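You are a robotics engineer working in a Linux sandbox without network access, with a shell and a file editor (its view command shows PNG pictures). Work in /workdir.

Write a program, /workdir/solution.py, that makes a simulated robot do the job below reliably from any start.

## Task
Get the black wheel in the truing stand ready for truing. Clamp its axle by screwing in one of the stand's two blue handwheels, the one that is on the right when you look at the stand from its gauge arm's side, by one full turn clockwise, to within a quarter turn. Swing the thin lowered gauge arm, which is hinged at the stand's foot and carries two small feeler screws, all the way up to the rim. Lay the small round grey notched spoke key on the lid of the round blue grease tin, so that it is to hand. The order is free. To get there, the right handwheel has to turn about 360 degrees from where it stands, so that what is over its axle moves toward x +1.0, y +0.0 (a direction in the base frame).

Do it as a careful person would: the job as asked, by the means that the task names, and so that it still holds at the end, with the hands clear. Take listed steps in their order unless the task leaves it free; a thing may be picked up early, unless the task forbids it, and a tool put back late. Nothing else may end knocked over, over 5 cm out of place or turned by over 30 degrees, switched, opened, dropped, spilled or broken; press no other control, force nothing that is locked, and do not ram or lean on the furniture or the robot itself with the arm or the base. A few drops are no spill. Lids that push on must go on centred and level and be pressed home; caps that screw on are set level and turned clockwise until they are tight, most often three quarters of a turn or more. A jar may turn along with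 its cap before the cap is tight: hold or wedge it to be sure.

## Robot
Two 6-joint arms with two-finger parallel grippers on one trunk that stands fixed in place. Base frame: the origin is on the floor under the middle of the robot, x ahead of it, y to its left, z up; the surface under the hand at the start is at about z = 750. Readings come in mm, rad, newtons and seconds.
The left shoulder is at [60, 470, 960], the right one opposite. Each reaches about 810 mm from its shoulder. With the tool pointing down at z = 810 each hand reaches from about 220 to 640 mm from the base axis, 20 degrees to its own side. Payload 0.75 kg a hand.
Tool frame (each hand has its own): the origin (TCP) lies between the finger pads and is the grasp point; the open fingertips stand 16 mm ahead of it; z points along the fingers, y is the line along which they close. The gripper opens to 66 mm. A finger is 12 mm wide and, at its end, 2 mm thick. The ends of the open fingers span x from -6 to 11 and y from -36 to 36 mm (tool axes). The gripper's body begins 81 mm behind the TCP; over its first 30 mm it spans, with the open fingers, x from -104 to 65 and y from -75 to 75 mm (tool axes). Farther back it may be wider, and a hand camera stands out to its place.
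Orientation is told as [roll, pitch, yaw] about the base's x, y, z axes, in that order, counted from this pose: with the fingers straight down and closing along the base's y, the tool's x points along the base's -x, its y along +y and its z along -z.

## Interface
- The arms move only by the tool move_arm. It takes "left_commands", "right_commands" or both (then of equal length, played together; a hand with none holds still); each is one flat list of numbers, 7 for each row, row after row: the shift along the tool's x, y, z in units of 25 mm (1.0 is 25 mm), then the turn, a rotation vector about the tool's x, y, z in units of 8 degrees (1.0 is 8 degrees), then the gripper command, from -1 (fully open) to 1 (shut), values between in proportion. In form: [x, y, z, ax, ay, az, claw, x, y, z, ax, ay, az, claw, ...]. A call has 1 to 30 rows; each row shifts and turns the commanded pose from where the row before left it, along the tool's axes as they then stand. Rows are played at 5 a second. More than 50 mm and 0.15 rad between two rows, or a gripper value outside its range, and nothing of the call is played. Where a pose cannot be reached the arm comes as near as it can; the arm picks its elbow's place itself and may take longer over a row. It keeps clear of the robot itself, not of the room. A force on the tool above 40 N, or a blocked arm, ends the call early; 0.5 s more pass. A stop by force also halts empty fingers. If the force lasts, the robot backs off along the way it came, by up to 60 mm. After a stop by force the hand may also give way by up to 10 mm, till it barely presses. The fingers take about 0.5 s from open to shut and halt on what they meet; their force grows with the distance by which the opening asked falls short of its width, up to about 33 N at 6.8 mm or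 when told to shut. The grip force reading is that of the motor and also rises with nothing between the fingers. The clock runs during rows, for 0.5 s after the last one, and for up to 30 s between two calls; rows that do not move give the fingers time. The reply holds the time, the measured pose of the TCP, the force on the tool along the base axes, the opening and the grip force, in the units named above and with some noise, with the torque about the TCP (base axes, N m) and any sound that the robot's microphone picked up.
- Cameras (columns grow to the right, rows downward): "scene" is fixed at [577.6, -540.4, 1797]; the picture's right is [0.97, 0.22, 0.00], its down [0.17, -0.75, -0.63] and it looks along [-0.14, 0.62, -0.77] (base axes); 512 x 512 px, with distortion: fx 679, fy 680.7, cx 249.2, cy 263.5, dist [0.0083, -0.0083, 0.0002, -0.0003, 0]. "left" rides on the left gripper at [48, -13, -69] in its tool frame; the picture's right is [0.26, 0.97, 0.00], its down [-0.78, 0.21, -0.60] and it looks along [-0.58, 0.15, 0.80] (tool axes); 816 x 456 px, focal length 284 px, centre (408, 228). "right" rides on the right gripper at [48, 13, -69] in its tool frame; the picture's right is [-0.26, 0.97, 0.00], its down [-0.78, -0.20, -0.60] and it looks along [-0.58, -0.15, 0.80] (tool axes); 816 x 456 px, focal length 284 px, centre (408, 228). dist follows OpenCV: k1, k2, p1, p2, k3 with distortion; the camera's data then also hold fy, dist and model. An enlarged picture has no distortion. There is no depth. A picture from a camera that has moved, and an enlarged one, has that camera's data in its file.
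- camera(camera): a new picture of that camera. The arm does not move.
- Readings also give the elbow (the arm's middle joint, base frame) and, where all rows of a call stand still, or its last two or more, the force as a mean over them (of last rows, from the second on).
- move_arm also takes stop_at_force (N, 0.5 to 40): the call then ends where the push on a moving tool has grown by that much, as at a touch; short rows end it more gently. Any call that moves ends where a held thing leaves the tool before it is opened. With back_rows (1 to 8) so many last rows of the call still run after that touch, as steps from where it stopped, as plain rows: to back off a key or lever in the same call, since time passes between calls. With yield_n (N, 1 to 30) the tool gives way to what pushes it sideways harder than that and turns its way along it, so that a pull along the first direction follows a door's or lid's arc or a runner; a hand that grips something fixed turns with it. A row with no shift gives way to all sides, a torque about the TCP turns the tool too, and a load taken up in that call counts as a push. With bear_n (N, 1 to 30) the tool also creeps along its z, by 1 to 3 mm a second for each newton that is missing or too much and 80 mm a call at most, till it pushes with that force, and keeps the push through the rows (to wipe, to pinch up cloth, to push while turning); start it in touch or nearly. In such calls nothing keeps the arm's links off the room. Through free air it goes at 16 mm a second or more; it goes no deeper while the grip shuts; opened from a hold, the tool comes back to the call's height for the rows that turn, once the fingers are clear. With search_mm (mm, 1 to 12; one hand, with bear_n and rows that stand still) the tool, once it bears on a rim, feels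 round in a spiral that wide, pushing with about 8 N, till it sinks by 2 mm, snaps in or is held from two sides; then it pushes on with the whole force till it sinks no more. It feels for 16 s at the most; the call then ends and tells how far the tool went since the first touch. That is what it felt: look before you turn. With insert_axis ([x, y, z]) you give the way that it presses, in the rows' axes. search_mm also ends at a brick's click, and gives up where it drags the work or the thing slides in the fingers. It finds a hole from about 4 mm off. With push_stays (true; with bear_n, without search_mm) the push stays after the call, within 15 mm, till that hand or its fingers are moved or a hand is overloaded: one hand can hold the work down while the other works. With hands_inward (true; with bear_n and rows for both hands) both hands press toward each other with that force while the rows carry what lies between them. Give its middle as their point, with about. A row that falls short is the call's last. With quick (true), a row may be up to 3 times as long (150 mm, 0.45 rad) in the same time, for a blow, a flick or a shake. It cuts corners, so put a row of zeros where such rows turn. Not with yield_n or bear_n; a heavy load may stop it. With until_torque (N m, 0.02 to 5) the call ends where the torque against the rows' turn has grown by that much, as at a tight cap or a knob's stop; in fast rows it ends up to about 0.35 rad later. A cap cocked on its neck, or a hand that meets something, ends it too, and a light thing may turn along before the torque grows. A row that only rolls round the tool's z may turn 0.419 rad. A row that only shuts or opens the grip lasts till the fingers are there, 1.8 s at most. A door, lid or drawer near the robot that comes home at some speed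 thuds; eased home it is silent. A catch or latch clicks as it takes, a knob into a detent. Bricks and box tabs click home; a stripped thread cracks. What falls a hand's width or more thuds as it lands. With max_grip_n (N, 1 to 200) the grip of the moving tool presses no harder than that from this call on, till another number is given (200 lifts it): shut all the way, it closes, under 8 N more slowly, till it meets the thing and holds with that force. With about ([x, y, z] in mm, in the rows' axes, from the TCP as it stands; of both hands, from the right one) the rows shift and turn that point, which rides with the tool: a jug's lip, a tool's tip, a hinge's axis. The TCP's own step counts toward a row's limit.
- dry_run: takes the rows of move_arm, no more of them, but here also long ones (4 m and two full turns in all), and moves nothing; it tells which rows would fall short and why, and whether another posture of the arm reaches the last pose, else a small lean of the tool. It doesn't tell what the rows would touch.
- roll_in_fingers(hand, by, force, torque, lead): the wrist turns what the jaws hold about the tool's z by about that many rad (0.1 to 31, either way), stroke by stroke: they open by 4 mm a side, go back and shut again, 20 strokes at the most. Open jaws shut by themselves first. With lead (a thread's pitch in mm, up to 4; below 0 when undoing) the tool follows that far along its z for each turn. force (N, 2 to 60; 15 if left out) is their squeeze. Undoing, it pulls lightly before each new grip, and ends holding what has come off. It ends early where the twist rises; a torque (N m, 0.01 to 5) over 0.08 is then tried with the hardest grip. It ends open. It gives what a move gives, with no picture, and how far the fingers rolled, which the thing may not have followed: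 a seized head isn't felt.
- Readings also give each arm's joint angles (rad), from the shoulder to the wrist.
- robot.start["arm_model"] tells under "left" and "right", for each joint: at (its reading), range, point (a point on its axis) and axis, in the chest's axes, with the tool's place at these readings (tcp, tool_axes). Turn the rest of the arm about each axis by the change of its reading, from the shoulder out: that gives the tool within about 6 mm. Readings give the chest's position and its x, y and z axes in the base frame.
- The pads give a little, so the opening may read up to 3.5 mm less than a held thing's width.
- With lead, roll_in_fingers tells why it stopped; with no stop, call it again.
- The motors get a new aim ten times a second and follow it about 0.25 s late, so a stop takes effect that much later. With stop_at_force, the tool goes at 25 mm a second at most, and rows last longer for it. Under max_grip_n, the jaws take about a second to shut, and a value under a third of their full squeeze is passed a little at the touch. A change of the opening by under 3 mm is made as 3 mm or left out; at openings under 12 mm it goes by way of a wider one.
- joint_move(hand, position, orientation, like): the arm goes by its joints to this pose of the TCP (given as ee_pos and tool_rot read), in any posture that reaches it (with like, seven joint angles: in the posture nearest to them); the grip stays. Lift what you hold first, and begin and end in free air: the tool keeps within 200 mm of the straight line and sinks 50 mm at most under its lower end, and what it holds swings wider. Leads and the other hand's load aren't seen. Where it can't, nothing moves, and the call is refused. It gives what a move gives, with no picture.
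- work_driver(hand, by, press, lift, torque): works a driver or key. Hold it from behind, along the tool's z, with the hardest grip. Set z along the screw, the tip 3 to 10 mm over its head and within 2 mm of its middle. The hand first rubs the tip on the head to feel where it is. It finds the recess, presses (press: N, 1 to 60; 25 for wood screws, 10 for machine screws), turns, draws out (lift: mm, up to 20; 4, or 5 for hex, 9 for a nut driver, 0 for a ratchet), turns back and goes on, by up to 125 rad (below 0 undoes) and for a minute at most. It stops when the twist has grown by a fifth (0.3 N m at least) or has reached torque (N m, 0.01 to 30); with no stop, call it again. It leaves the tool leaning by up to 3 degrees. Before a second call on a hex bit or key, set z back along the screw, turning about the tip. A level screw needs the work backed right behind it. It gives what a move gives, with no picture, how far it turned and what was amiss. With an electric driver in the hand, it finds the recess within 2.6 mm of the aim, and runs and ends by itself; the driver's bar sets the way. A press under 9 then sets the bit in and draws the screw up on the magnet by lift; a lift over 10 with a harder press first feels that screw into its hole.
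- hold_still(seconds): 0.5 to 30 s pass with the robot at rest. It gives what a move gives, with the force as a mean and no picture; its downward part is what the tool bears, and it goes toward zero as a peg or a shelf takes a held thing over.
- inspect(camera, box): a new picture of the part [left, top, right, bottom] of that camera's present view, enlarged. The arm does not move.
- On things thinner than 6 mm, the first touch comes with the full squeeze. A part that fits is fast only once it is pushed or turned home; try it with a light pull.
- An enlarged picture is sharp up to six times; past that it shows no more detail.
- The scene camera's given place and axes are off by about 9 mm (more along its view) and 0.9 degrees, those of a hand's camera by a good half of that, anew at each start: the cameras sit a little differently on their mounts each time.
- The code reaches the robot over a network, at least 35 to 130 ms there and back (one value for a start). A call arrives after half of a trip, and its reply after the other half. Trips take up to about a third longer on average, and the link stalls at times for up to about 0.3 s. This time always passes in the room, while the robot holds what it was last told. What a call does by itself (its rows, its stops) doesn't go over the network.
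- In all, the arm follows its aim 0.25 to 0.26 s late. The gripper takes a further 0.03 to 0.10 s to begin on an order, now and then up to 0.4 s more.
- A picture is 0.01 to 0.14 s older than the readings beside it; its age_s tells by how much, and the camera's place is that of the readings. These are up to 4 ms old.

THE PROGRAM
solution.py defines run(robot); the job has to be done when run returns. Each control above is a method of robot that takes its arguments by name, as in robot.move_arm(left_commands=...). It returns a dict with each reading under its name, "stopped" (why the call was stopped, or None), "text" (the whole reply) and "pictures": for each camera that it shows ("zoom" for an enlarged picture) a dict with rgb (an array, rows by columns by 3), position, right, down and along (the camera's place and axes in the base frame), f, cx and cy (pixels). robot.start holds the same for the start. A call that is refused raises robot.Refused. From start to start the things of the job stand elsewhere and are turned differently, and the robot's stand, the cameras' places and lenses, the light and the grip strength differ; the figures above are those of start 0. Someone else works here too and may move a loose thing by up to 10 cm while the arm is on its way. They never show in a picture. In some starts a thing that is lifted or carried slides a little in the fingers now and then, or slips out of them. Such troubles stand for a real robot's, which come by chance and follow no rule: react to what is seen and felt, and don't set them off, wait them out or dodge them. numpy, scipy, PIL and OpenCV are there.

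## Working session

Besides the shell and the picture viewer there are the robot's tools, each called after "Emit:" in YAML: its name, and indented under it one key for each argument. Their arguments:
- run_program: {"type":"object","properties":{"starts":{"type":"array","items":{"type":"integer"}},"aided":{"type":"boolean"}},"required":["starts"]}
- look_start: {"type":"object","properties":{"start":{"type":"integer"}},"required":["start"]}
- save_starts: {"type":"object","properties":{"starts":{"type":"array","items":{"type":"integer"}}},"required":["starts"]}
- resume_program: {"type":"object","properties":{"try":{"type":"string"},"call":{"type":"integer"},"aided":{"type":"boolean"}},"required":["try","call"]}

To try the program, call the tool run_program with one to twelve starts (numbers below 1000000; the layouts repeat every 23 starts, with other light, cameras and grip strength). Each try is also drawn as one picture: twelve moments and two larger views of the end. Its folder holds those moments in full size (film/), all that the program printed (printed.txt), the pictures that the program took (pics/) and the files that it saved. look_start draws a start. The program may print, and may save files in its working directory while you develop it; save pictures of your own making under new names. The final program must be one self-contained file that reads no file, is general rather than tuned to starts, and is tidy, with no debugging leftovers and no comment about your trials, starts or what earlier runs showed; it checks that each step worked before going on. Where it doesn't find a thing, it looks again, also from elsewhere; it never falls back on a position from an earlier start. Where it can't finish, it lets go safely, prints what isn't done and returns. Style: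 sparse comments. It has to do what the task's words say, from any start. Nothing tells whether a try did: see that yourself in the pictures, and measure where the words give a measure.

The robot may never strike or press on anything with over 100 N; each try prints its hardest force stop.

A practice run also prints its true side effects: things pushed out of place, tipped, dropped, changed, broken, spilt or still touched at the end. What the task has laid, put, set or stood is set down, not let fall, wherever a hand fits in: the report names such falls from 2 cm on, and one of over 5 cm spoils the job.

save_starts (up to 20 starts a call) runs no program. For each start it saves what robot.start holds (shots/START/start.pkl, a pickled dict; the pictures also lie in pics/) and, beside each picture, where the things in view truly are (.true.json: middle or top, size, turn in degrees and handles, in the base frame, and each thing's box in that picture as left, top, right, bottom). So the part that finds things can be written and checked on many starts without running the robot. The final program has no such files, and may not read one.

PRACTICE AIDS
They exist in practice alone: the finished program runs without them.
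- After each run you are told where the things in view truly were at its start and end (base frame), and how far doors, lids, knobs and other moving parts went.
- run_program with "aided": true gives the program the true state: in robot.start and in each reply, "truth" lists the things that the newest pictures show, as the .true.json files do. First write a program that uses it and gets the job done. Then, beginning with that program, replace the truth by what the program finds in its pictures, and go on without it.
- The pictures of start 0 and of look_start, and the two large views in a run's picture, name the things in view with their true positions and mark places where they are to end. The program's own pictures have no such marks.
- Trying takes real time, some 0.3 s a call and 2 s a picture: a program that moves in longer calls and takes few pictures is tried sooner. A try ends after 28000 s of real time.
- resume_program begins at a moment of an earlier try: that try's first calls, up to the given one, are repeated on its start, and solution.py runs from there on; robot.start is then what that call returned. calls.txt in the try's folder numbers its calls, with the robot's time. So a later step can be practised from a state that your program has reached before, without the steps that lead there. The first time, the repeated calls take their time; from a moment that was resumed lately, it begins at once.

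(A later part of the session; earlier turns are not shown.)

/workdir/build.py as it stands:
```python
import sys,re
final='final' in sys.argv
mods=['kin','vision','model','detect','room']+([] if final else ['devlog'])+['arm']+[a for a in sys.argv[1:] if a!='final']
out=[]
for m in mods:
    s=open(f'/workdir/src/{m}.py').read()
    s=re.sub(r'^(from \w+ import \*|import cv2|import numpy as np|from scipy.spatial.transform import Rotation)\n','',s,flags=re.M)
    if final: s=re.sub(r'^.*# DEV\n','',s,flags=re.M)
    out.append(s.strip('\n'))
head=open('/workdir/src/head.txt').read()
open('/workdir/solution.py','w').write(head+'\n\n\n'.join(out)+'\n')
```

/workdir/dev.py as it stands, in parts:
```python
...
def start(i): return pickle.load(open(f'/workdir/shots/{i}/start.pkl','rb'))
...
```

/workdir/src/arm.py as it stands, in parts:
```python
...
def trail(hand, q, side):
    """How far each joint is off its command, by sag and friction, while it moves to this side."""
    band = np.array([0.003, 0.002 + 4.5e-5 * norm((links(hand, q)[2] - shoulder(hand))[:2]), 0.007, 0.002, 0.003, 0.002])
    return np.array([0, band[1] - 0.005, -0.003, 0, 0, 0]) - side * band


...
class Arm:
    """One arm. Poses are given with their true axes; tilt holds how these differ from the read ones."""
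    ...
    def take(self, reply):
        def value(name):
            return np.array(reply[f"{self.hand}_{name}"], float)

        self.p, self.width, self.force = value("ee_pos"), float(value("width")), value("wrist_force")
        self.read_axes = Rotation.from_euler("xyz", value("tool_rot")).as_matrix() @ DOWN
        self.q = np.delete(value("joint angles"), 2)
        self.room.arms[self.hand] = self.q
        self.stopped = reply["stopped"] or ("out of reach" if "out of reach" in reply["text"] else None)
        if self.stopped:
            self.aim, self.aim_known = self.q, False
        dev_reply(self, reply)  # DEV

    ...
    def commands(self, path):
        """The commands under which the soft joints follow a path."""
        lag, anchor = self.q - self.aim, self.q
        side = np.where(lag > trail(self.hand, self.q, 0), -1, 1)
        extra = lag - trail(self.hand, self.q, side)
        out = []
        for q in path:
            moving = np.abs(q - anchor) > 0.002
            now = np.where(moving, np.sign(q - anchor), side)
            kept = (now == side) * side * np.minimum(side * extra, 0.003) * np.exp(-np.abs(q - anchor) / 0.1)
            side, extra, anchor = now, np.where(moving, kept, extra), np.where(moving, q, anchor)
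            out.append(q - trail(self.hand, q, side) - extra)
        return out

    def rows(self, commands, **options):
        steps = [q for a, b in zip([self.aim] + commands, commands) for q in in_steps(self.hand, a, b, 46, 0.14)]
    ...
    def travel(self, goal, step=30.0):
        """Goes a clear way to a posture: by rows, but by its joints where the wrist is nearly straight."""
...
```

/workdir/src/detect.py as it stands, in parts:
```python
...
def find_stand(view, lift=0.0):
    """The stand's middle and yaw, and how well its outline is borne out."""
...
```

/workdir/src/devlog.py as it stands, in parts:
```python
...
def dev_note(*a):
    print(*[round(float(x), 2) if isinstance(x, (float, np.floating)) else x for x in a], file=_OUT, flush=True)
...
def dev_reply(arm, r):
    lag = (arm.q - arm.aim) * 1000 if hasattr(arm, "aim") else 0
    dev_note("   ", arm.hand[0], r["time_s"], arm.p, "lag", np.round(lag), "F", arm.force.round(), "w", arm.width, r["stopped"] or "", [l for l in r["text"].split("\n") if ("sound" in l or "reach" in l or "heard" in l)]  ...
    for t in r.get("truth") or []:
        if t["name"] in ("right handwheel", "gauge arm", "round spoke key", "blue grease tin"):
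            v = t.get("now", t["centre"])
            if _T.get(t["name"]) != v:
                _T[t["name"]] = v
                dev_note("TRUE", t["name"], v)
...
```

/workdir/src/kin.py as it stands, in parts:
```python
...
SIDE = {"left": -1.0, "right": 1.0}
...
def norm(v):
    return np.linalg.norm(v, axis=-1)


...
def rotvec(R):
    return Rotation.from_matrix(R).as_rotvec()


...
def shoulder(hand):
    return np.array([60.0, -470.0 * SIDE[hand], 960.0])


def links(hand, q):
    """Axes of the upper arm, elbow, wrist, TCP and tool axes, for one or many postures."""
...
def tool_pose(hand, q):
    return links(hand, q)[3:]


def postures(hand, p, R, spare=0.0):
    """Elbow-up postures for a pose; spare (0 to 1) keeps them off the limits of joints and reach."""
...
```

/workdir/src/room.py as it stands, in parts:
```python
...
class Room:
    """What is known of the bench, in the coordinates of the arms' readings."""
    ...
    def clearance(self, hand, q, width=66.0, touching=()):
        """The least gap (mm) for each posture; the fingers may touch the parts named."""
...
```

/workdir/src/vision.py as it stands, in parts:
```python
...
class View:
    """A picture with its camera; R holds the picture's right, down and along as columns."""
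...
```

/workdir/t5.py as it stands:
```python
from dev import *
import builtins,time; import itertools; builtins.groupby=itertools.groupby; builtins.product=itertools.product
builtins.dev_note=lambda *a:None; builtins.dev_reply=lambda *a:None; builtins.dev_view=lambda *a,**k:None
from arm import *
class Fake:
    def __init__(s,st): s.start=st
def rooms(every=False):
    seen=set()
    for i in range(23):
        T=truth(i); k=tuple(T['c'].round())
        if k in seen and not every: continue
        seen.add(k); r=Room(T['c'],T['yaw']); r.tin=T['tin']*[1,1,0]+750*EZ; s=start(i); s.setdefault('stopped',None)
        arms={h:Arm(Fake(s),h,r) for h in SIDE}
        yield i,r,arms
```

```bash
cd /workdir && sed -n 1,95p runs/014_start0/dev.txt | cut -c1-170; grep -E "turned|TRUE" runs/014_start0/dev.txt | tr '\n' ';'; echo; cat runs/014_start5/dev.txt | cut -c1-170
```

```text
    l 0.0 [ 300.6  470.3 1157.7] lag 0 F [ 0. -0.  0.] w 65.9  
TRUE right handwheel -360.0
TRUE gauge arm 30.2
TRUE round spoke key [401.0, 35.0, 753.0]
TRUE blue grease tin [382.0, 310.0, 786.0]
mount [-10.5   1.8   2.9] 0.89
    r 0.0 [ 300.3 -469.7 1158.3] lag 0 F [ 0. -1.  1.] w 65.9  
mount [ 2.4 -7.6 -3.7] 0.95
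stroke plan [0. 0.] 1 [ 0.9  0.6  1.6  0.9 -1.2 -0.7]
route 1 [190.8  81.1]
    r 5.1 [ 326.4 -465.6 1144.8] lag [-3. -1. -2.  1.  4.  1.] F [-0. -2.  7.] w 65.9  
    r 8.3 [ 583.3 -340.3 1067.2] lag [ -8.   0.   3.  17.   6. -16.] F [2. 0. 7.] w 65.9  
    r 9.6 [ 608.6 -284.9 1064.1] lag [-2.  5. -4. -7.  7.  8.] F [ 2. -1.  7.] w 65.9  
    r 11.2 [ 596.2 -228.1 1066.3] lag [-5.  4. -4. -4. 14.  9.] F [3. 1. 6.] w 65.9  
  arrived [-1.8  8.6  6.4 -6.1 11.4  6.6] [-0.3 -0.6 -9.4]
view 1 stand
stand fit [  8.1 -17.   -1.1] [-1.8  0.2 -0.9] 0.66 0.34
  middle [ 657.3   -0.3 1097.3] tilt [ 1.8 -0.2  0.9]
view 2 phase
phase 14.29 [ 1.  -0.1  1. ] [39. 46. 75. 75. 74. 58. 47. 36. 32. 28. 30. 33.]
route 3 [ 68.9 104.3  73.9  43.3]
    r 18.2 [ 563.3 -139.9 1045. ] lag [-5. -1. 20. -2. 12.  0.] F [ -9. -12.   4.] w 65.9  
  arrived [-2.1  4.  15.5  0.1  8.7 -2. ] [-0.6 -1.7 -9.7]
view 3 stand
stand fit [ 1.3 -2.2 -2.4] [-0.6  0.4 -0.5] 0.81 0.29
  middle [ 658.6   -2.5 1095. ] tilt [ 2.3 -0.6  1.4]
    r 20.3 [ 603.8 -141.8 1054.2] lag [ 0.  1. 19.  4.  6.  3.] F [-14. -12.   3.] w 41.9  
      off [-0.1 -1.  -8.3] [-0.5  1.1  0.3]
    r 21.1 [ 603.4 -141.1 1058.4] lag [-4. 45. 22.  2.  8.  5.] F [ 1. -1. -8.] w 41.9  
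      off [-0.5 -0.3 -4.1] [-0.3  0.4  0.2]
    r 21.9 [ 603.4 -141.2 1063.7] lag [-5. 45. 21.  1.  9.  4.] F [ 1. -2. -8.] w 41.9  
      off [-0.5 -0.4  1.2] [-0.1 -0.1  0. ]
    r 22.9 [ 627.3 -142.2 1059.2] lag [ 3.  2. 25. -3. -5. 13.] F [-15. -11.   2.] w 41.9  
      off [-0.8 -1.1 -9.7] [-0.4  0.7  0.1]
    r 23.6 [ 629.7 -143.2 1065.8] lag [-2. 46. 26.  0.  3.  4.] F [-1.  0. -9.] w 41.9  
      off [ 1.6 -2.1 -3.1] [-0.6  0.6 -0.1]
    r 24.8 [ 628.3 -139.8 1067.8] lag [ 3. 44. 24. -5.  9.  9.] F [-0.  3. -3.] w 12.6  
TRUE right handwheel -358.2
TRUE gauge arm 30.3
    r 27.0 [ 624.  -134.  1091.2] lag [17.  7. 30. -4.  8. 14.] F [-25. -15.  -7.] w 12.8  
TRUE right handwheel -325.8
      off [ -5.3   7.8 -19.1] [-0.8  1.5  1. ]
    r 29.1 [ 624.2 -134.5 1090.8] lag [17. 11. 23.  9. -0.  7.] F [-2. -2. -2.] w 41.8  
TRUE right handwheel -325.5
TRUE gauge arm 30.6
    r 30.5 [ 568.2 -135.6 1103.2] lag [ -5.  50. -16.  14.   3. -12.] F [15. 14. -0.] w 41.8  
      off [ 1.5  0.  -4.8] [-0.5  0.5 -0.1]
route 3 [31.7 68.8 56.9 67.5]
    r 35.2 [ 597.  -227.3 1065.7] lag [ 4.  9. -9.  5.  1. -1.] F [1. 2. 5.] w 65.8  
  arrived [ 1.2 13.6  1.4  2.9  4.4 -3.4] [  0.5   0.2 -10. ]
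view 4 stand
stand fit [-1.1 -0.4  0.8] [-2.  -0.1 -0.7] 0.67 0.34
  middle [ 657.5   -2.9 1095.8] tilt [2.  0.1 0.7]
view 5 phase
phase 30.93 [1.9 1.6 1.3] [33. 32. 34. 36. 40. 49. 71. 74. 71. 57. 43. 36.]
turned 34.79 moved 38.41
route 3 [ 65.4 102.3  69.9  43.7]
    r 42.4 [ 563.8 -139.7 1044.1] lag [-1.  7.  8. -0.  6. -9.] F [-10. -12.   4.] w 65.8  
  arrived [ 1.7 11.6  3.9  1.7  2.7 -7. ] [-0.4  1.  -9.1]
view 6 stand
stand fit [ 1.   1.  -1.9] [-0.1  0.4 -0.9] 0.76 0.29
  middle [ 658.5   -1.8 1093.9] tilt [ 2.1 -0.3  1.6]
    r 44.5 [ 604.3 -140.8 1051.3] lag [-0.  7. 13. -2.  2.  3.] F [-14. -12.   3.] w 41.8  
      off [  0.5  -0.7 -10.2] [-0.8  0.9  0.1]
    r 45.2 [ 605.6 -141.5 1056. ] lag [-3. 51.  8.  5.  8. -6.] F [ 0.  0. -8.] w 41.8  
      off [ 1.8 -1.4 -5.5] [-0.4  0.8 -0.2]
    r 46.0 [ 603.7 -141.8 1060.2] lag [-4. 49. -6.  8. 11. -3.] F [16. 14. -6.] w 41.8  
      off [-0.1 -1.7 -1.3] [ 0.1  0.4 -0. ]
    r 47.0 [ 627.1 -140.9 1058.2] lag [ 4.  3. 16.  9. -4.  1.] F [-15. -12.   2.] w 41.8  
      off [-0.9 -0.5 -9.7] [-0.8  0.8 -0. ]
    r 47.8 [ 629.  -140.2 1063.8] lag [ 3. 54. 10.  7. -2. -2.] F [-1.  0. -9.] w 41.8  
      off [ 1.   0.2 -4.1] [-0.5  0.2  0. ]
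    r 49.0 [ 629.1 -139.4 1065. ] lag [ 3. 52. 10.  7.  2. -2.] F [ 2.  2. -3.] w 12.8  
TRUE right handwheel -325.3
TRUE gauge arm 30.7
    r 51.4 [ 625.2 -132.7 1087.8] lag [17. 12. 22. 10.  5.  5.] F [-26. -16.  -8.] w 12.8  
TRUE right handwheel -296.0
TRUE gauge arm 30.8
      off [ -4.9   8.7 -19.7] [-0.7  1.8  0.8]
    r 53.0 [ 625.  -133.5 1087.5] lag [16. 12. 21. 15.  1.  5.] F [-1. -2. -1.] w 41.8  
TRUE right handwheel -295.9
TRUE gauge arm 31.1
    r 54.4 [ 568.  -133.6 1095.9] lag [-3. 54. -2. -2.  6.  8.] F [16. 15. -1.] w 41.8  
TRUE gauge arm 31.2
      off [ 0.4  1.1 -8.9] [-0.7  0.2  0.2]
route 3 [30.8 47.3 66.  68.1]
    r 59.1 [ 595.6 -228.  1070.8] lag [ 4. 43. -5.  8.  1. -0.] F [14.  7. -8.] w 65.8  
  arrived [ 1.2  2.6  5.4  5.9  4.4 -2.4] [-0.9 -0.5 -4.9]
view 7 stand
stand fit [ 1.9 -0.   2.2] [-1.9 -0.1 -0.6] 0.66 0.35
  middle [ 660.4   -1.9 1096.1] tilt [1.9 0.1 0.6]
view 8 phase
phase 1.05 [1.5 0.8 1.2] [75. 72. 60. 45. 39. 31. 28. 31. 35. 40. 48. 73.]
turned 64.68 moved 37.14
route 3 [ 68.9 140.4  69.2  43.9]
TRUE right handwheel -360.0;TRUE gauge arm 30.2;TRUE round spoke key [401.0, 35.0, 753.0];TRUE blue grease tin [382.0, 310.0, 786.0];TRUE right handwheel -358.2;TRUE gauge arm 30.3;TRUE right handwheel -325.8;TRUE right handwheel -325.5;TRUE gauge arm 30.6;turned 34.79 moved 38.41;TRUE right handwheel -325.3;TRUE gauge arm 30.7;TRUE right handwheel -296.0;TRUE gauge arm 30.8;TRUE right handwheel -295.9;TRUE gauge arm 31.1;TRUE gauge arm 31.2;turned 64.68 moved 37.14;TRUE right handwheel -295.2;TRUE right handwheel -266.5;TRUE gauge arm 31.3;TRUE gauge arm 31.7;turned 93.76 moved 36.77;TRUE right handwheel -266.2;TRUE gauge arm 31.8;TRUE right handwheel -237.6;TRUE gauge arm 31.9;TRUE gauge arm 32.0;turned 122.92 moved 34.08;TRUE right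 handwheel -235.3;TRUE right handwheel -186.8;TRUE right handwheel -186.7;turned 173.22 moved 51.64;TRUE right handwheel -183.8;TRUE right handwheel -156.9;turned 203.88 moved 31.58;TRUE right handwheel -156.2;TRUE right handwheel -127.4;turned 232.74 moved 33.77;TRUE right handwheel -126.4;TRUE right handwheel -101.1;turned 259.17 moved 31.28;
    l 0.0 [ 300.6  470.1 1158.1] lag 0 F [ 0.  0. -0.] w 65.9  
TRUE right handwheel -360.0
TRUE gauge arm 30.2
TRUE round spoke key [374.0, -242.0, 753.0]
TRUE blue grease tin [511.0, -11.0, 786.0]
mount [-1.7  4.1  6.5] 0.88
    r 0.0 [ 144.1 -721.  1233.6] lag 0 F [1. 1. 1.] w 65.9  
mount [-2.3 -3.5  0. ] 0.88
stroke plan [75.  0.] 1 [ 0.  -0.5  1.8 -0.3  1.5  0.8]
route 1 [143.3  70.1]
    r 5.7 [ 162.3 -711.7 1224.4] lag [ -8.  29. -10.  -1.   9.  -2.] F [  3. -11.  15.] w 65.9  
    r 8.1 [ 263.1 -578.6 1139.8] lag [-10.  14.  -3.   4.   5.  -9.] F [ 5. -5. 10.] w 65.9  
  arrived [-7.4  4.4  6.6  5.2  2.3 -8.6] [-0.9 -0.5 -3.9]
view 1 stand
stand fit [12.3  9.9 -6.1] [2.2 2.5 0.8] 0.66 0.47
  middle [ 474.4 -458.1 1092.3] tilt [-2.2 -2.5 -0.8]
view 2 phase
phase 14.26 [ 0.4  0.4 -0.2] [40. 49. 61. 63. 62. 61. 46. 35. 31. 31. 33. 37.]
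route 3 [86.4 58.3 63.6 44.3]
    r 13.3 [ 331.  -518.6 1161.9] lag [-14.  -0.  13.  10.  -5. -16.] F [ -8.  -3. -12.] w 65.9  
  arrived [-11.3   4.8   8.6   8.1  -1.6 -14.2] [-0.3 -1.1 -4.6]
view 3 stand
stand fit [-10.1  -2.4   0.6] [-0.1  0.9 -0.6] 0.7 0.19
  middle [ 464.4 -460.5 1092.9] tilt [ 0.1 -0.9  0.6]
    r 15.2 [ 334.9 -533.8 1128.7] lag [ 1. 22. -3.  5.  8. -5.] F [10.  1.  8.] w 42.1  
      off [-1.5 -0.9 -3.7] [-0.   0.8 -0.6]
    r 15.9 [ 335.3 -534.5 1130. ] lag [-8. 20. 12.  5.  4. -6.] F [-0.  1. -7.] w 42.1  
      off [-1.1 -1.6 -2.4] [-0.2  0.3  0.1]
    r 16.7 [ 335.2 -533.5 1131.5] lag [-12.  18.  16.   6.  -5. -13.] F [ 2. -2. -8.] w 42.1  
      off [-1.2 -0.6 -0.9] [-0.   0.2  0.2]
    r 17.8 [ 344.8 -541.7 1105.5] lag [ -4.  -1.   1.   4.  -0. -12.] F [1. 2. 8.] w 42.1  
      off [-1.1 -0.8 -5.3] [ 0.4  0.6 -0.4]
    r 18.6 [ 344.3 -541.8 1105.3] lag [-9. 21. 14.  6. -3. -6.] F [ 1. -3. -9.] w 42.1  
      off [-1.6 -0.9 -5.5] [ 0.3  0.7 -0.5]
    r 19.8 [ 345.2 -539.9 1106.4] lag [-5. 19. 13. 10. -6. -5.] F [ 4.  0. -2.] w 12.9  
TRUE right handwheel -359.8
TRUE gauge arm 30.3
    r 21.9 [ 369.7 -564.3 1120.3] lag [ 10. -24.  11.   4.   3. -15.] F [-14.   7.   1.] w 10.5  
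TRUE right handwheel -321.5
      off [-4.4  5.3  3.9] [ 0.2 -0.3  1.4]
    r 23.1 [ 372.5 -568.4 1114.8] lag [ 3. -5. 10.  2.  3. -5.] F [-9.  4. -2.] w 42.1  
TRUE right handwheel -320.7
TRUE gauge arm 30.4
    r 24.5 [ 370.9 -571.1 1170.5] lag [ 3.  0. 16. -4. -5. -3.] F [-12.   6. -14.] w 42.5  
TRUE gauge arm 30.5
      off [ 0.1 -0.3 -4.2] [ 0.1  0.6 -0.2]
route 3 [27.  68.5 66.2 75.8]
    r 28.8 [ 263.7 -578.1 1140.2] lag [ 3. 17. -7. -4.  8.  5.] F [ 6. -2. 10.] w 65.9  
TRUE gauge arm 30.6
  arrived [-0.4  7.4  2.6 -1.8  5.3  3.4] [-0.3  0.  -3.5]
view 4 stand
stand fit [ 2.9 -0.4 -3.4] [0.6 0.6 1.2] 0.52 0.47
  middle [ 467.3 -461.  1089.5] tilt [-0.6 -0.6 -1.2]
view 5 phase
phase 0.91 [-1.2 -0.2 -0. ] [30. 29. 28. 26. 25. 23. 21. 23. 24. 24. 26. 26.]
```

```bash
cd /workdir
python3 - <<'E'
s=open('/workdir/src/devlog.py').read()
s=s.replace('''    for t in r.get("truth")''','''    if hasattr(arm, "aim"):
        _pickle.dump((arm.hand, r["time_s"], arm.aim, arm.q, arm.force, r[arm.hand + "_ft_torque"], getattr(arm, "dev_side", None), arm.width, arm.aim_known), _LOG); _LOG.flush()
    for t in r.get("truth")''').replace('_T = {}','_T = {}\n_LOG = open("joints.pkl", "wb")')
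open('/workdir/src/devlog.py','w').write(s)
s=open('/workdir/src/arm.py').read()
s=s.replace('''        self.q = np.delete(value("joint angles"), 2)
''','''        joints = np.delete(value("joint angles"), 2)
        self.q = next((q for q in postures(self.hand, self.p, self.read_axes) if norm(q - joints) < 0.04), joints)
''')
s=s.replace('''    band = np.array([0.003, 0.002 + 4.5e-5 * norm((links(hand, q)[2] - shoulder(hand))[:2]), 0.007, 0.002, 0.003, 0.002])
    return np.array([0, band[1] - 0.005, -0.003, 0, 0, 0]) - side * band''','''    band = np.array([0.003, 0.0035 + 4e-5 * norm((links(hand, q)[2] - shoulder(hand))[:2]), 0.009, 0.002, 0.003, 0.002])
    return np.array([0, band[1] + 0.002, 0.006, 0, 0, 0]) - side * band''')
s=s.replace("        return out\n\n    def rows","        self.dev_side = side  # DEV\n        return out\n\n    def rows")
open('/workdir/src/arm.py','w').write(s)
E
cat > src/exp2.py <<'E'
from stand import *


def run(robot):
    middle, yaw, support = find_stand(View(robot.start["pictures"]["scene"]))
    room = Room(middle, yaw)
    arms = {hand: Arm(robot, hand, room) for hand in SIDE}
    rng = np.random.default_rng(int(abs(middle[1])))
    for hand in ("right", "left"):
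        arm = arms[hand]
        for n in range(3):
            while True:
                c = np.array([rng.uniform(-0.3, 0.6), rng.uniform(-0.9, 0.7), rng.uniform(1.0, 2.3), rng.uniform(-1, 1), rng.uniform(0.6, 1.6), rng.uniform(-1, 1)])
                if room.clearance(hand, c)[0] > 130:
                    break
            arm.travel(c)
            q = c
            for k in range(5):
                step = rng.choice([-1, 1], 6) * rng.uniform(0.03, 0.06, 6)
                step = np.where(np.abs(q + step - c) > 0.07, -step, step)
                arm.rows(arm.commands(list(np.linspace(q, q + step, 4)[1:])))
                q = q + step
                dev_note("      err", arm.p - tool_pose(hand, q)[0])
        arm.travel(arm.home)
E
python3 build.py stand exp2
```

```text
(no output)
```

Emit:
run_program:
  starts: [1,3,5]
  aided: true

```text
start 1: the program ran to its end; ended at 70 s after 40 calls; force stops 0; side effects: none; picture: runs/015_start1/film.png
truly, at the start (base frame, mm): right handwheel middle [606.0, -83.0, 1092.0], turned to -360.0 degrees (shut 2160.0, open -3240.0); gauge arm middle [462.0, 76.0, 856.0], turned to 30.2 degrees (shut 0.0, open 32.0); round spoke key middle [403.0, 58.0, 753.0], turned 59.0 degrees; blue grease tin middle [265.0, 271.0, 786.0], turned -32.0 degrees; left handwheel middle [606.0, 210.0, 1106.0], turned to 0.0 degrees (shut 540.0, open -5400.0); left feeler screw middle [345.0, 113.0, 914.0], turned to 0.0 degrees (shut 2160.0, open -1440.0)
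truly, at the end (base frame, mm): right handwheel middle [606.0, -83.0, 1092.0], turned to -360.0 degrees (shut 2160.0, open -3240.0); gauge arm middle [462.0, 76.0, 856.0], turned to 30.2 degrees (shut 0.0, open 32.0); round spoke key middle [403.0, 58.0, 753.0], turned 59.0 degrees; blue grease tin middle [265.0, 271.0, 786.0], turned -32.0 degrees; left handwheel middle [606.0, 210.0, 1106.0], turned to 0.0 degrees (shut 540.0, open -5400.0); left feeler screw middle [345.0, 113.0, 914.0], turned to 0.0 degrees (shut 2160.0, open -1440.0)
truly, parts that move: right handwheel turns from 2160 (shut) to -3240 (open) degrees: -360 at the start, -360 to -360 on the way, -360 at the end; gauge arm turns from 0 (shut) to 32 (open) degrees: 30.2 at the start, 30.2 to 30.2 on the way, 30.2 at the end; left handwheel turns from 540 (shut) to -5400 (open) degrees: 0 at the start, 0 to 0 on the way, 0 at the end; left feeler screw turns from 2160 (shut) to -1440 (open) degrees: 0 at the start, 0 to 0 on the way, 0 at the end; spare bronze wheel axle turns from 0 (shut) to 360 (open) degrees: 0.1 at the start, 0.1 to 0.1 on the way, 0.1 at the end; wheel hub turns from 0 (shut) to 4 (open) degrees: -0.2 at the start, -0.2 to 0.4 on the way, 0.4 at the end; hub flanges turns from 0 (shut) to 4 (open) degrees: -0.2 at the start, -0.3 to -0.2 on the way, -0.3 at the end; right axle cup slides from 12 (shut) to -18 (open) mm: -2 at the start, -2 to -2 on the way, -2 at the end

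start 3: the program ran to its end; ended at 69 s after 40 calls; force stops 0; side effects: none; picture: runs/015_start3/film.png
truly, at the start (base frame, mm): right handwheel middle [656.0, -233.0, 1092.0], turned to -360.0 degrees (shut 2160.0, open -3240.0); gauge arm middle [512.0, -74.0, 856.0], turned to 30.2 degrees (shut 0.0, open 32.0); round spoke key middle [291.0, -60.0, 753.0], turned 170.0 degrees; blue grease tin middle [346.0, 164.0, 786.0], turned -23.0 degrees; right feeler screw middle [395.0, -131.0, 910.0], turned to -0.0 degrees (shut 2160.0, open -1440.0); thick timber block middle [340.0, 700.0, 795.0], turned -87.0 degrees; 20 inch knobbly tyre middle [554.0, 705.0, 876.0], turned -60.0 degrees
truly, at the end (base frame, mm): right handwheel middle [656.0, -233.0, 1092.0], turned to -360.0 degrees (shut 2160.0, open -3240.0); gauge arm middle [512.0, -74.0, 856.0], turned to 30.2 degrees (shut 0.0, open 32.0); round spoke key middle [291.0, -60.0, 753.0], turned 170.0 degrees; blue grease tin middle [346.0, 164.0, 786.0], turned -23.0 degrees; right feeler screw middle [395.0, -131.0, 910.0], turned to -0.0 degrees (shut 2160.0, open -1440.0); thick timber block middle [340.0, 700.0, 795.0], turned -87.0 degrees; 20 inch knobbly tyre middle [554.0, 705.0, 876.0], turned -60.0 degrees
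truly, parts that move: right handwheel turns from 2160 (shut) to -3240 (open) degrees: -360 at the start, -360 to -360 on the way, -360 at the end; gauge arm turns from 0 (shut) to 32 (open) degrees: 30.2 at the start, 30.2 to 30.2 on the way, 30.2 at the end; right feeler screw turns from 2160 (shut) to -1440 (open) degrees: -0 at the start, -0 to -0 on the way, -0 at the end; right axle cup slides from 12 (shut) to -18 (open) mm: -2 at the start, -2 to -2 on the way, -2 at the end; wheel hub turns from 0 (shut) to 4 (open) degrees: 0.4 at the start, -0.2 to 0.4 on the way, -0.2 at the end; hub flanges turns from 0 (shut) to 4 (open) degrees: -0.3 at the start, -0.3 to -0.2 on the way, -0.2 at the end; black bicycle wheel axle turns from 0 (shut) to 360 (open) degrees: 0.8 at the start, 0.8 to 0.8 on the way, 0.8 at the end; wheel hub turns from 0 (shut) to 4 (open) degrees: 0.4 at the start, 0.4 to 0.4 on the way, 0.4 at the end

start 5: the program ran to its end; ended at 74 s after 40 calls; force stops 0; side effects: none; picture: runs/015_start5/film.png
truly, at the start (base frame, mm): right handwheel middle [370.0, -558.0, 1092.0], turned to -360.0 degrees (shut 2160.0, open -3240.0); gauge arm middle [380.0, -343.0, 856.0], turned to 30.2 degrees (shut 0.0, open 32.0); round spoke key middle [374.0, -242.0, 753.0], turned 166.0 degrees; blue grease tin middle [511.0, -11.0, 786.0], turned -87.0 degrees; spare bronze wheel middle [56.0, -867.0, 825.0], turned -123.0 degrees; hub flanges middle [56.0, -867.0, 825.0], turned to -0.2 degrees (shut 0.0, open 4.0); wheel hub middle [56.0, -867.0, 825.0], turned to -0.2 degrees (shut 0.0, open 4.0); spare bronze wheel axle middle [56.0, -867.0, 825.0], turned to 0.1 degrees (shut 0.0, open 360.0); black bicycle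 wheel middle [469.0, -459.0, 1098.0], turned 44.0 degrees; wheel hub middle [469.0, -459.0, 1098.0], turned to 0.4 degrees (shut 0.0, open 4.0); black bicycle wheel axle middle [469.0, -459.0, 1098.0], turned to 0.8 degrees (shut 0.0, open 360.0); hub flanges middle [469.0, -459.0, 1098.0], turned to -0.3 degrees (shut 0.0, open 4.0)
truly, at the end (base frame, mm): right handwheel middle [370.0, -558.0, 1092.0], turned to -360.0 degrees (shut 2160.0, open -3240.0); gauge arm middle [380.0, -343.0, 856.0], turned to 30.2 degrees (shut 0.0, open 32.0); round spoke key middle [374.0, -242.0, 753.0], turned 166.0 degrees; blue grease tin middle [511.0, -11.0, 786.0], turned -87.0 degrees; spare bronze wheel middle [56.0, -867.0, 825.0], turned -123.0 degrees; hub flanges middle [56.0, -867.0, 825.0], turned to -0.2 degrees (shut 0.0, open 4.0); wheel hub middle [56.0, -867.0, 825.0], turned to -0.2 degrees (shut 0.0, open 4.0); spare bronze wheel axle middle [56.0, -867.0, 825.0], turned to 0.1 degrees (shut 0.0, open 360.0)
truly, parts that move: right handwheel turns from 2160 (shut) to -3240 (open) degrees: -360 at the start, -360 to -360 on the way, -360 at the end; gauge arm turns from 0 (shut) to 32 (open) degrees: 30.2 at the start, 30.2 to 30.2 on the way, 30.2 at the end; hub flanges turns from 0 (shut) to 4 (open) degrees: -0.2 at the start, -0.2 to -0.2 on the way, -0.2 at the end; wheel hub turns from 0 (shut) to 4 (open) degrees: -0.2 at the start, -0.2 to -0.2 on the way, -0.2 at the end; spare bronze wheel axle turns from 0 (shut) to 360 (open) degrees: 0.1 at the start, 0.1 to 0.1 on the way, 0.1 at the end; wheel hub turns from 0 (shut) to 4 (open) degrees: 0.4 at the start, 0.4 to 0.4 on the way, 0.4 at the end; black bicycle wheel axle turns from 0 (shut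) to 360 (open) degrees: 0.8 at the start, 0.8 to 0.8 on the way, 0.8 at the end; hub flanges turns from 0 (shut) to 4 (open) degrees: -0.3 at the start, -0.3 to -0.3 on the way, -0.3 at the end
```

```bash
cd /workdir; cat > t8.py <<'E'
from t5 import *
np.set_printoptions(precision=2)
def load(f):
    L=[];f=open(f,'rb')
    while True:
        try: L.append(pickle.load(f))
        except EOFError: return L
def jac(h,q):
    p,R=tool_pose(h,q); P,RR=tool_pose(h,q+1e-4*np.eye(6))
    return np.hstack([(P-p)/1e-4/1000,rotvec(RR@R.T)/1e-4])
def grav(h,q):
    def z(q):
        _,e,w,t,R=links(h,q); return np.array([e[...,2],w[...,2],t[...,2]])
    return (z(q+1e-4*np.eye(6))-z(q)[:,None])/1e-4/1000
if __name__=='__main__':
  D=[]
  for n,f in enumerate(sorted(glob.glob('runs/015*/joints.pkl'))):
    for h,t,aim,q,F,T,side,w,known in load(f):
        if known and side is not None and abs(q[4])>.4: D.append((q-aim,jac(h,q)@np.r_[F,T],side,grav(h,q),n*2+(h=='left')))
  lag,tau,side,G,N=map(np.array,zip(*D))
  for j in range(6):
    a=np.linalg.lstsq(np.c_[tau[:,j],np.ones(len(tau))],lag[:,j],rcond=None)[0]
    print(j,'k',1/a[0],'off',a[1]*1e3,'res',np.std(lag[:,j]-a[0]*tau[:,j]-a[1])*1e3,'sd',np.std(lag[:,j])*1e3)
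    g=-(0.35*G[:,0,j]+0.45*G[:,1,j]+0.2*G[:,2,j]) if j==1 else -(0.6*G[:,1,j]+0.4*G[:,2,j]) if j==2 else -G[:,2,j]
    X=np.c_[np.ones(len(g)),g,-side[:,j],-side[:,j]*abs(g)]
    b=np.linalg.lstsq(X,lag[:,j]*1e3,rcond=None)[0]; r=lag[:,j]*1e3-X@b
    print('     fit',b,'res',r.std(),'g range',g.min(),g.max(),[round(r[N==n].mean(),1) for n in range(6)],[round((r*-side[:,j])[N==n].mean(),1) for n in range(6)])
E
python3 t8.py; grep -h err runs/015_start3/dev.txt | tr '\n' ' '
```

```text
0 k 877.1115868537263 off 0.2619375996542508 res 9.635153264065302 sd 9.70574225394588
     fit [2.32e-01 7.21e+11 2.39e+00 1.65e+12] res 9.134342773492644 g range -4.547473508864641e-12 4.547473508864641e-12 [np.float64(-0.3), np.float64(0.1), np.float64(-2.1), np.float64(1.6), np.float64(-0.3), np.float64(1.0)] [np.float64(-0.5), np.float64(1.1), np.float64(1.3), np.float64(1.5), np.float64(-3.7), np.float64(0.4)]
1 k 245.5231941479583 off 7.416001061128068 res 14.497924633168779 sd 16.078674153282122
     fit [-0.14 67.74  8.46 34.52] res 3.388827359474222 g range -0.1627823377890536 0.36759631930544856 [np.float64(-0.7), np.float64(1.6), np.float64(-1.1), np.float64(0.1), np.float64(-0.1), np.float64(0.2)] [np.float64(0.1), np.float64(1.5), np.float64(0.5), np.float64(0.2), np.float64(-1.3), np.float64(-1.0)]
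2 k 543.8991131581854 off 6.320828616487684 res 5.826612357758439 sd 8.447220042471912
     fit [ 1.69 18.22  5.66  3.37] res 5.245745737346354 g range 0.08916564796481907 0.3605324326417758 [np.float64(0.9), np.float64(-1.7), np.float64(1.3), np.float64(1.5), np.float64(-0.7), np.float64(-1.3)] [np.float64(-0.8), np.float64(0.7), np.float64(-0.7), np.float64(-0.3), np.float64(0.1), np.float64(1.0)]
3 k -612.7478198176038 off -1.0507181655092157 res 11.633484832886449 sd 11.682817472373516
     fit [ -0.68  38.33   6.41 -24.05] res 10.032748154876783 g range -0.15163422343448474 0.15690324079969287 [np.float64(0.3), np.float64(0.2), np.float64(2.4), np.float64(-3.2), np.float64(-0.6), np.float64(0.8)] [np.float64(-0.2), np.float64(0.2), np.float64(-0.6), np.float64(2.0), np.float64(-1.0), np.float64(-0.5)]
4 k 795.1622839271793 off 1.5510082200901925 res 7.229676752748032 sd 7.776077907935357
     fit [-0.06 13.98  6.18 -9.69] res 5.577505311250916 g range -0.05474657618265155 0.19149892988025385 [np.float64(-0.4), np.float64(0.8), np.float64(-0.3), np.float64(-1.4), np.float64(0.1), np.float64(1.2)] [np.float64(-0.8), np.float64(0.2), np.float64(0.0), np.float64(0.4), np.float64(-0.5), np.float64(0.7)]
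5 k 21.40470110017885 off -0.31281370591026547 res 5.666284658361985 sd 6.249057507081805
     fit [-4.63e-01 -1.40e+12  2.16e+00 -1.40e+11] res 5.847356742361392 g range -2.2737367544323206e-12 2.2737367544323206e-12 [np.float64(-0.0), np.float64(1.4), np.float64(-2.5), np.float64(1.5), np.float64(-0.2), np.float64(-0.1)] [np.float64(1.3), np.float64(2.1), np.float64(-0.1), np.float64(0.2), np.float64(-3.8), np.float64(0.4)]
      err [ 0.5  0.4 -1.1]       err [0.7 0.2 0.1]       err [0.4 0.7 1.2]       err [-0.5  1.7 -1.1]       err [-1.2  0.9 -1. ]       err [-1.8 -0.8  0.1]       err [-3.   2.   1.4]       err [-2.7 -0.5  2.1]       err [-3.  -0.6  0.3]       err [ 0.  -1.1 -1.2]       err [-0.5 -0.5 -0.9]       err [ 0.1  0.1 -3.5]       err [-1.6  2.  -2.3]       err [-0.9  0.8 -0.4]       err [-0.2 -1.3 -3.5]       err [-2.   0.4  2.2]       err [0.3 0.3 0.2]       err [-0.7 -1.1  0.4]       err [-3.3  2.1  0.4]       err [-1.3  0.5 -1.7]       err [-15.3   4.    0.3]       err [-8.8  1.5 -0.7]       err [-6.6  2.9 -2.1]       err [-10.2   2.5   0.3]       err [-8.2  1.8 -0.6]       err [-0.2 -0.  -0.2]       err [ 0.2  0.5 -1. ]       err [-0.9  0.1 -1. ]       err [-0.6 -0.7  0.2]       err [-1.9  0.8 -1. ] 
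```

```bash
cd /workdir; cat > t10.py <<'E'
from t8 import *
np.set_printoptions(precision=1)
for f in sys.argv[1:]:
  print(f)
  calls=open(os.path.dirname(f)+'/calls.txt').read().split('\n')
  for k,(h,t,aim,q,F,T,side,w,known) in enumerate(load(f)):
    print(h[0],t,calls[k].split()[-1][:5],np.round(q*100).astype(int),np.round((q-aim)*1000).astype(int),side.astype(int),(jac(h,q)@np.r_[F,T]).round(1))
E
python3 t10.py runs/015_start3/joints.pkl
```

```text
runs/015_start3/joints.pkl
r 4.9 joint [  5 -30 156 -10 187   2] [-6 -5 15  6  5 -5] [ 1  1 -1 -1 -1  1] [-0.5  0.6  3.8 -0.   2.4 -0.1]
r 7.1 move_ [ 45   5 138 -90 157  19] [-8 -3 21 14  1 -6] [ 1  1 -1 -1 -1  1] [-2.7  0.1  3.9  0.9  3.5 -0. ]
r 8.3 move_ [ 41  12 141 -86 153  24] [ 2  4 -9  4  6 -7] [-1  1  1  1 -1  1] [ 0.3 -2.2 -1.6 -0.9  0.4 -0.1]
r 9.4 move_ [ 47   7 135 -92 156  20] [-6 39 11 11 -6  0] [ 1 -1 -1 -1  1 -1] [ 0.4  3.3  2.1  1.4 -0.6  0. ]
r 10.6 move_ [ 51  11 131 -87 160  23] [ -5   3   6   2  -5 -11] [ 1  1 -1  1  1  1] [-2.3  0.2  3.7  0.7  2.8 -0. ]
r 11.8 move_ [ 48   7 136 -91 155  20] [ 6 41 -5  8  7  3] [-1 -1  1 -1 -1 -1] [ 2.9  1.  -3.6 -0.5 -3.3  0. ]
r 13.2 move_ [ 52  10 143 -86 159  25] [-1 -1  1  1 -4 -4] [1 1 1 1 1 1] [-0.5 -1.5 -0.8 -0.7 -0.2 -0. ]
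r 17.2 move_ [-25 -38 114  50 111  -7] [-6 21 14  6 15 -5] [-1 -1 -1  1 -1 -1] [ 0.2  2.7  2.3 -0.3  1.2 -0. ]
r 18.4 move_ [-21 -43 110  45 106 -13] [-14  11  25  15   4  -7] [ 1 -1 -1 -1 -1 -1] [-0.4  1.3 -0.  -0.2 -0.3 -0. ]
r 19.6 move_ [-24 -38 113  48 111  -5] [ 14  -7   0 -17  -6   5] [-1  1  1  1  1  1] [ 0.8 -1.9 -2.   0.6 -1.  -0.1]
r 20.9 move_ [-21 -41 107  44 118  -1] [-7 21 -3 -1 13 -1] [ 1 -1 -1 -1  1  1] [-1.2  1.1 -1.2 -0.4 -1.5  0. ]
r 22.1 move_ [-26 -37 114  50 113  -5] [-4 -5  2  3 12 -5] [-1  1  1  1 -1 -1] [ 0.6 -2.7 -2.8  0.7 -0.8  0. ]
r 23.2 move_ [-23 -33 118  47 106  -8] [-9 -7  9 10  3 -5] [ 1  1  1 -1 -1 -1] [-0.8 -2.4 -2.6  0.1 -0.9  0.1]
r 26.0 move_ [ -2  25 104 -19 101 -21] [-3  2 14  7  9  3] [ 1  1 -1 -1 -1 -1] [-0.9  2.   5.4  0.2  4.1  0.1]
r 27.2 move_ [  2  31  99 -23  96 -17] [-5 -1 21  7  4 -8] [ 1  1 -1 -1 -1  1] [-0.9  0.7  3.6  0.1  3.2  0. ]
r 28.4 move_ [ -1  27 105 -19  99 -22] [ 2 44  5  1 -7  1] [-1 -1  1  1  1 -1] [ 1.1 -0.7 -5.6 -0.  -4.7  0. ]
r 29.6 move_ [ -4  20 111 -15 104 -27] [  7  33  20  -7 -16   4] [-1 -1  1  1  1 -1] [ 1.1 -0.1 -4.5  0.1 -4.  -0. ]
r 30.8 move_ [ -1  25 103 -19 103 -21] [ 0  0 20 -2  6  3] [ 1  1 -1 -1 -1  1] [-1.2  1.1  5.2  0.   4.3  0.1]
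r 31.9 move_ [ -7  21 107 -14  96 -17] [  0  42   5   0   4 -11] [-1 -1  1  1 -1  1] [ 0.6 -0.7 -5.2 -0.2 -3.8 -0.1]
r 34.9 move_ [  0 -34 159   0 190   0] [-2 24 -2 -3 -5 -5] [ 1 -1  1  1  1  1] [-0.3  0.1 -3.5 -0.3 -2.6 -0. ]
l 35.8 joint [  1 -37 159  -7 186   3] [-5 24 -3  6  9 -9] [ 1 -1  1 -1 -1  1] [-0.2  0.1 -3.5 -0.2 -1.7 -0.1]
l 38.4 move_ [ 17 -68 168 -82 139  42] [ 5 16 -4  5 13  4] [ 1 -1  1 -1 -1  1] [ 0.3 -0.4 -3.4 -1.  -1.8 -0. ]
l 39.6 move_ [ 11 -64 162 -86 135  46] [  0   0   7  12  12 -10] [-1  1 -1 -1 -1  1] [-0.1  1.   3.8  1.5  2.5  0. ]
l 40.8 move_ [ 15 -69 167 -82 138  41] [-8 19 -6  6 -6 -1] [ 1 -1  1  1  1 -1] [ 1.1  0.4 -2.  -0.3 -2.   0. ]
l 41.9 move_ [ 22 -72 171 -77 144  37] [ 1 17 -8 -2  2  4] [ 1 -1  1  1  1 -1] [ 0.5  0.2 -3.1 -1.1 -2.6  0. ]
l 43.2 move_ [ 16 -67 166 -81 138  41] [-12  -8  19  11  -3  -4] [-1  1 -1 -1 -1  1] [-1.1  0.8  3.5  0.8  2.5 -0. ]
l 44.4 move_ [ 21 -71 170 -75 133  37] [-22  10   3  18  -4  -5] [ 1 -1  1  1 -1 -1] [ 0.4 -0.7 -3.9 -1.  -1.9  0. ]
l 47.9 move_ [ 20 -77 101 -58  80  47] [ 21   5   7 -21  16   1] [-1 -1 -1  1 -1  1] [-0.   3.   3.5  0.1  2.2 -0.1]
l 49.1 move_ [ 26 -74  98 -53  73  51] [ 11 -26  26 -27   3   7] [ 1  1 -1  1 -1  1] [-0.2  1.3  4.6  0.3  3.5 -0.1]
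l 50.3 move_ [ 20 -77 103 -57  78  54] [  1  -4  10   0 -12   6] [-1 -1  1 -1  1  1] [-0.1 -1.8 -4.  -0.5 -2.7  0. ]
l 51.4 move_ [ 19 -72 109 -57  74  49] [ 38 -19  13 -50   8  22] [-1  1  1  1 -1 -1] [-0.3 -2.8 -2.9 -0.4 -0.9  0.1]
l 52.6 move_ [ 21 -76 103 -56  80  52] [ 2 -1 14 -1 -1 -3] [ 1 -1 -1 -1  1  1] [ 0.4  3.8  4.5  0.6  2.  -0.1]
l 53.8 move_ [ 16 -81 108 -60  83  48] [ 2  0  4 -2 -4  9] [-1 -1  1 -1  1 -1] [-0.1 -1.6 -3.8 -0.6 -2.4  0.1]
l 60.2 move_ [ 25 -33 204  60 108  56] [-4  0  2 -2 -9 -6] [1 1 1 1 1 1] [-0.1 -1.7 -2.1  0.4 -0.7 -0. ]
l 61.4 move_ [ 20 -29 200  56 104  53] [ 2  2 14  3  7 -2] [-1  1 -1 -1 -1 -1] [ 1.2  0.8  4.3 -0.5  2.7  0. ]
l 62.6 move_ [ 26 -35 204  60 108  57] [-2 29 -1 -6 -6 -4] [ 1 -1  1  1  1  1] [-1.3 -0.1 -4.1  0.4 -3.  -0.1]
l 63.7 move_ [ 31 -38 210  64 103  54] [  1  24   4 -10  -4   4] [ 1 -1  1  1 -1 -1] [-1.6 -0.1 -4.1  0.4 -2.2 -0.1]
l 64.9 move_ [ 25 -33 205  61 108  60] [  9  -2  17  -6 -11   7] [-1  1 -1 -1  1  1] [ 1.5  0.9  4.3 -0.5  2.  -0. ]
l 66.1 move_ [ 20 -27 211  56 115  54] [ 5 -4  3  2 -4  4] [-1  1  1 -1  1 -1] [ 0.5 -1.4 -1.3  0.7 -0.3  0.1]
l 68.6 move_ [ -1 -34 158   1 190  -1] [-6 28 10  9 -7 -3] [-1 -1 -1 -1  1 -1] [ 0.4  2.1  2.4  0.3 -0.6  0. ]
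```

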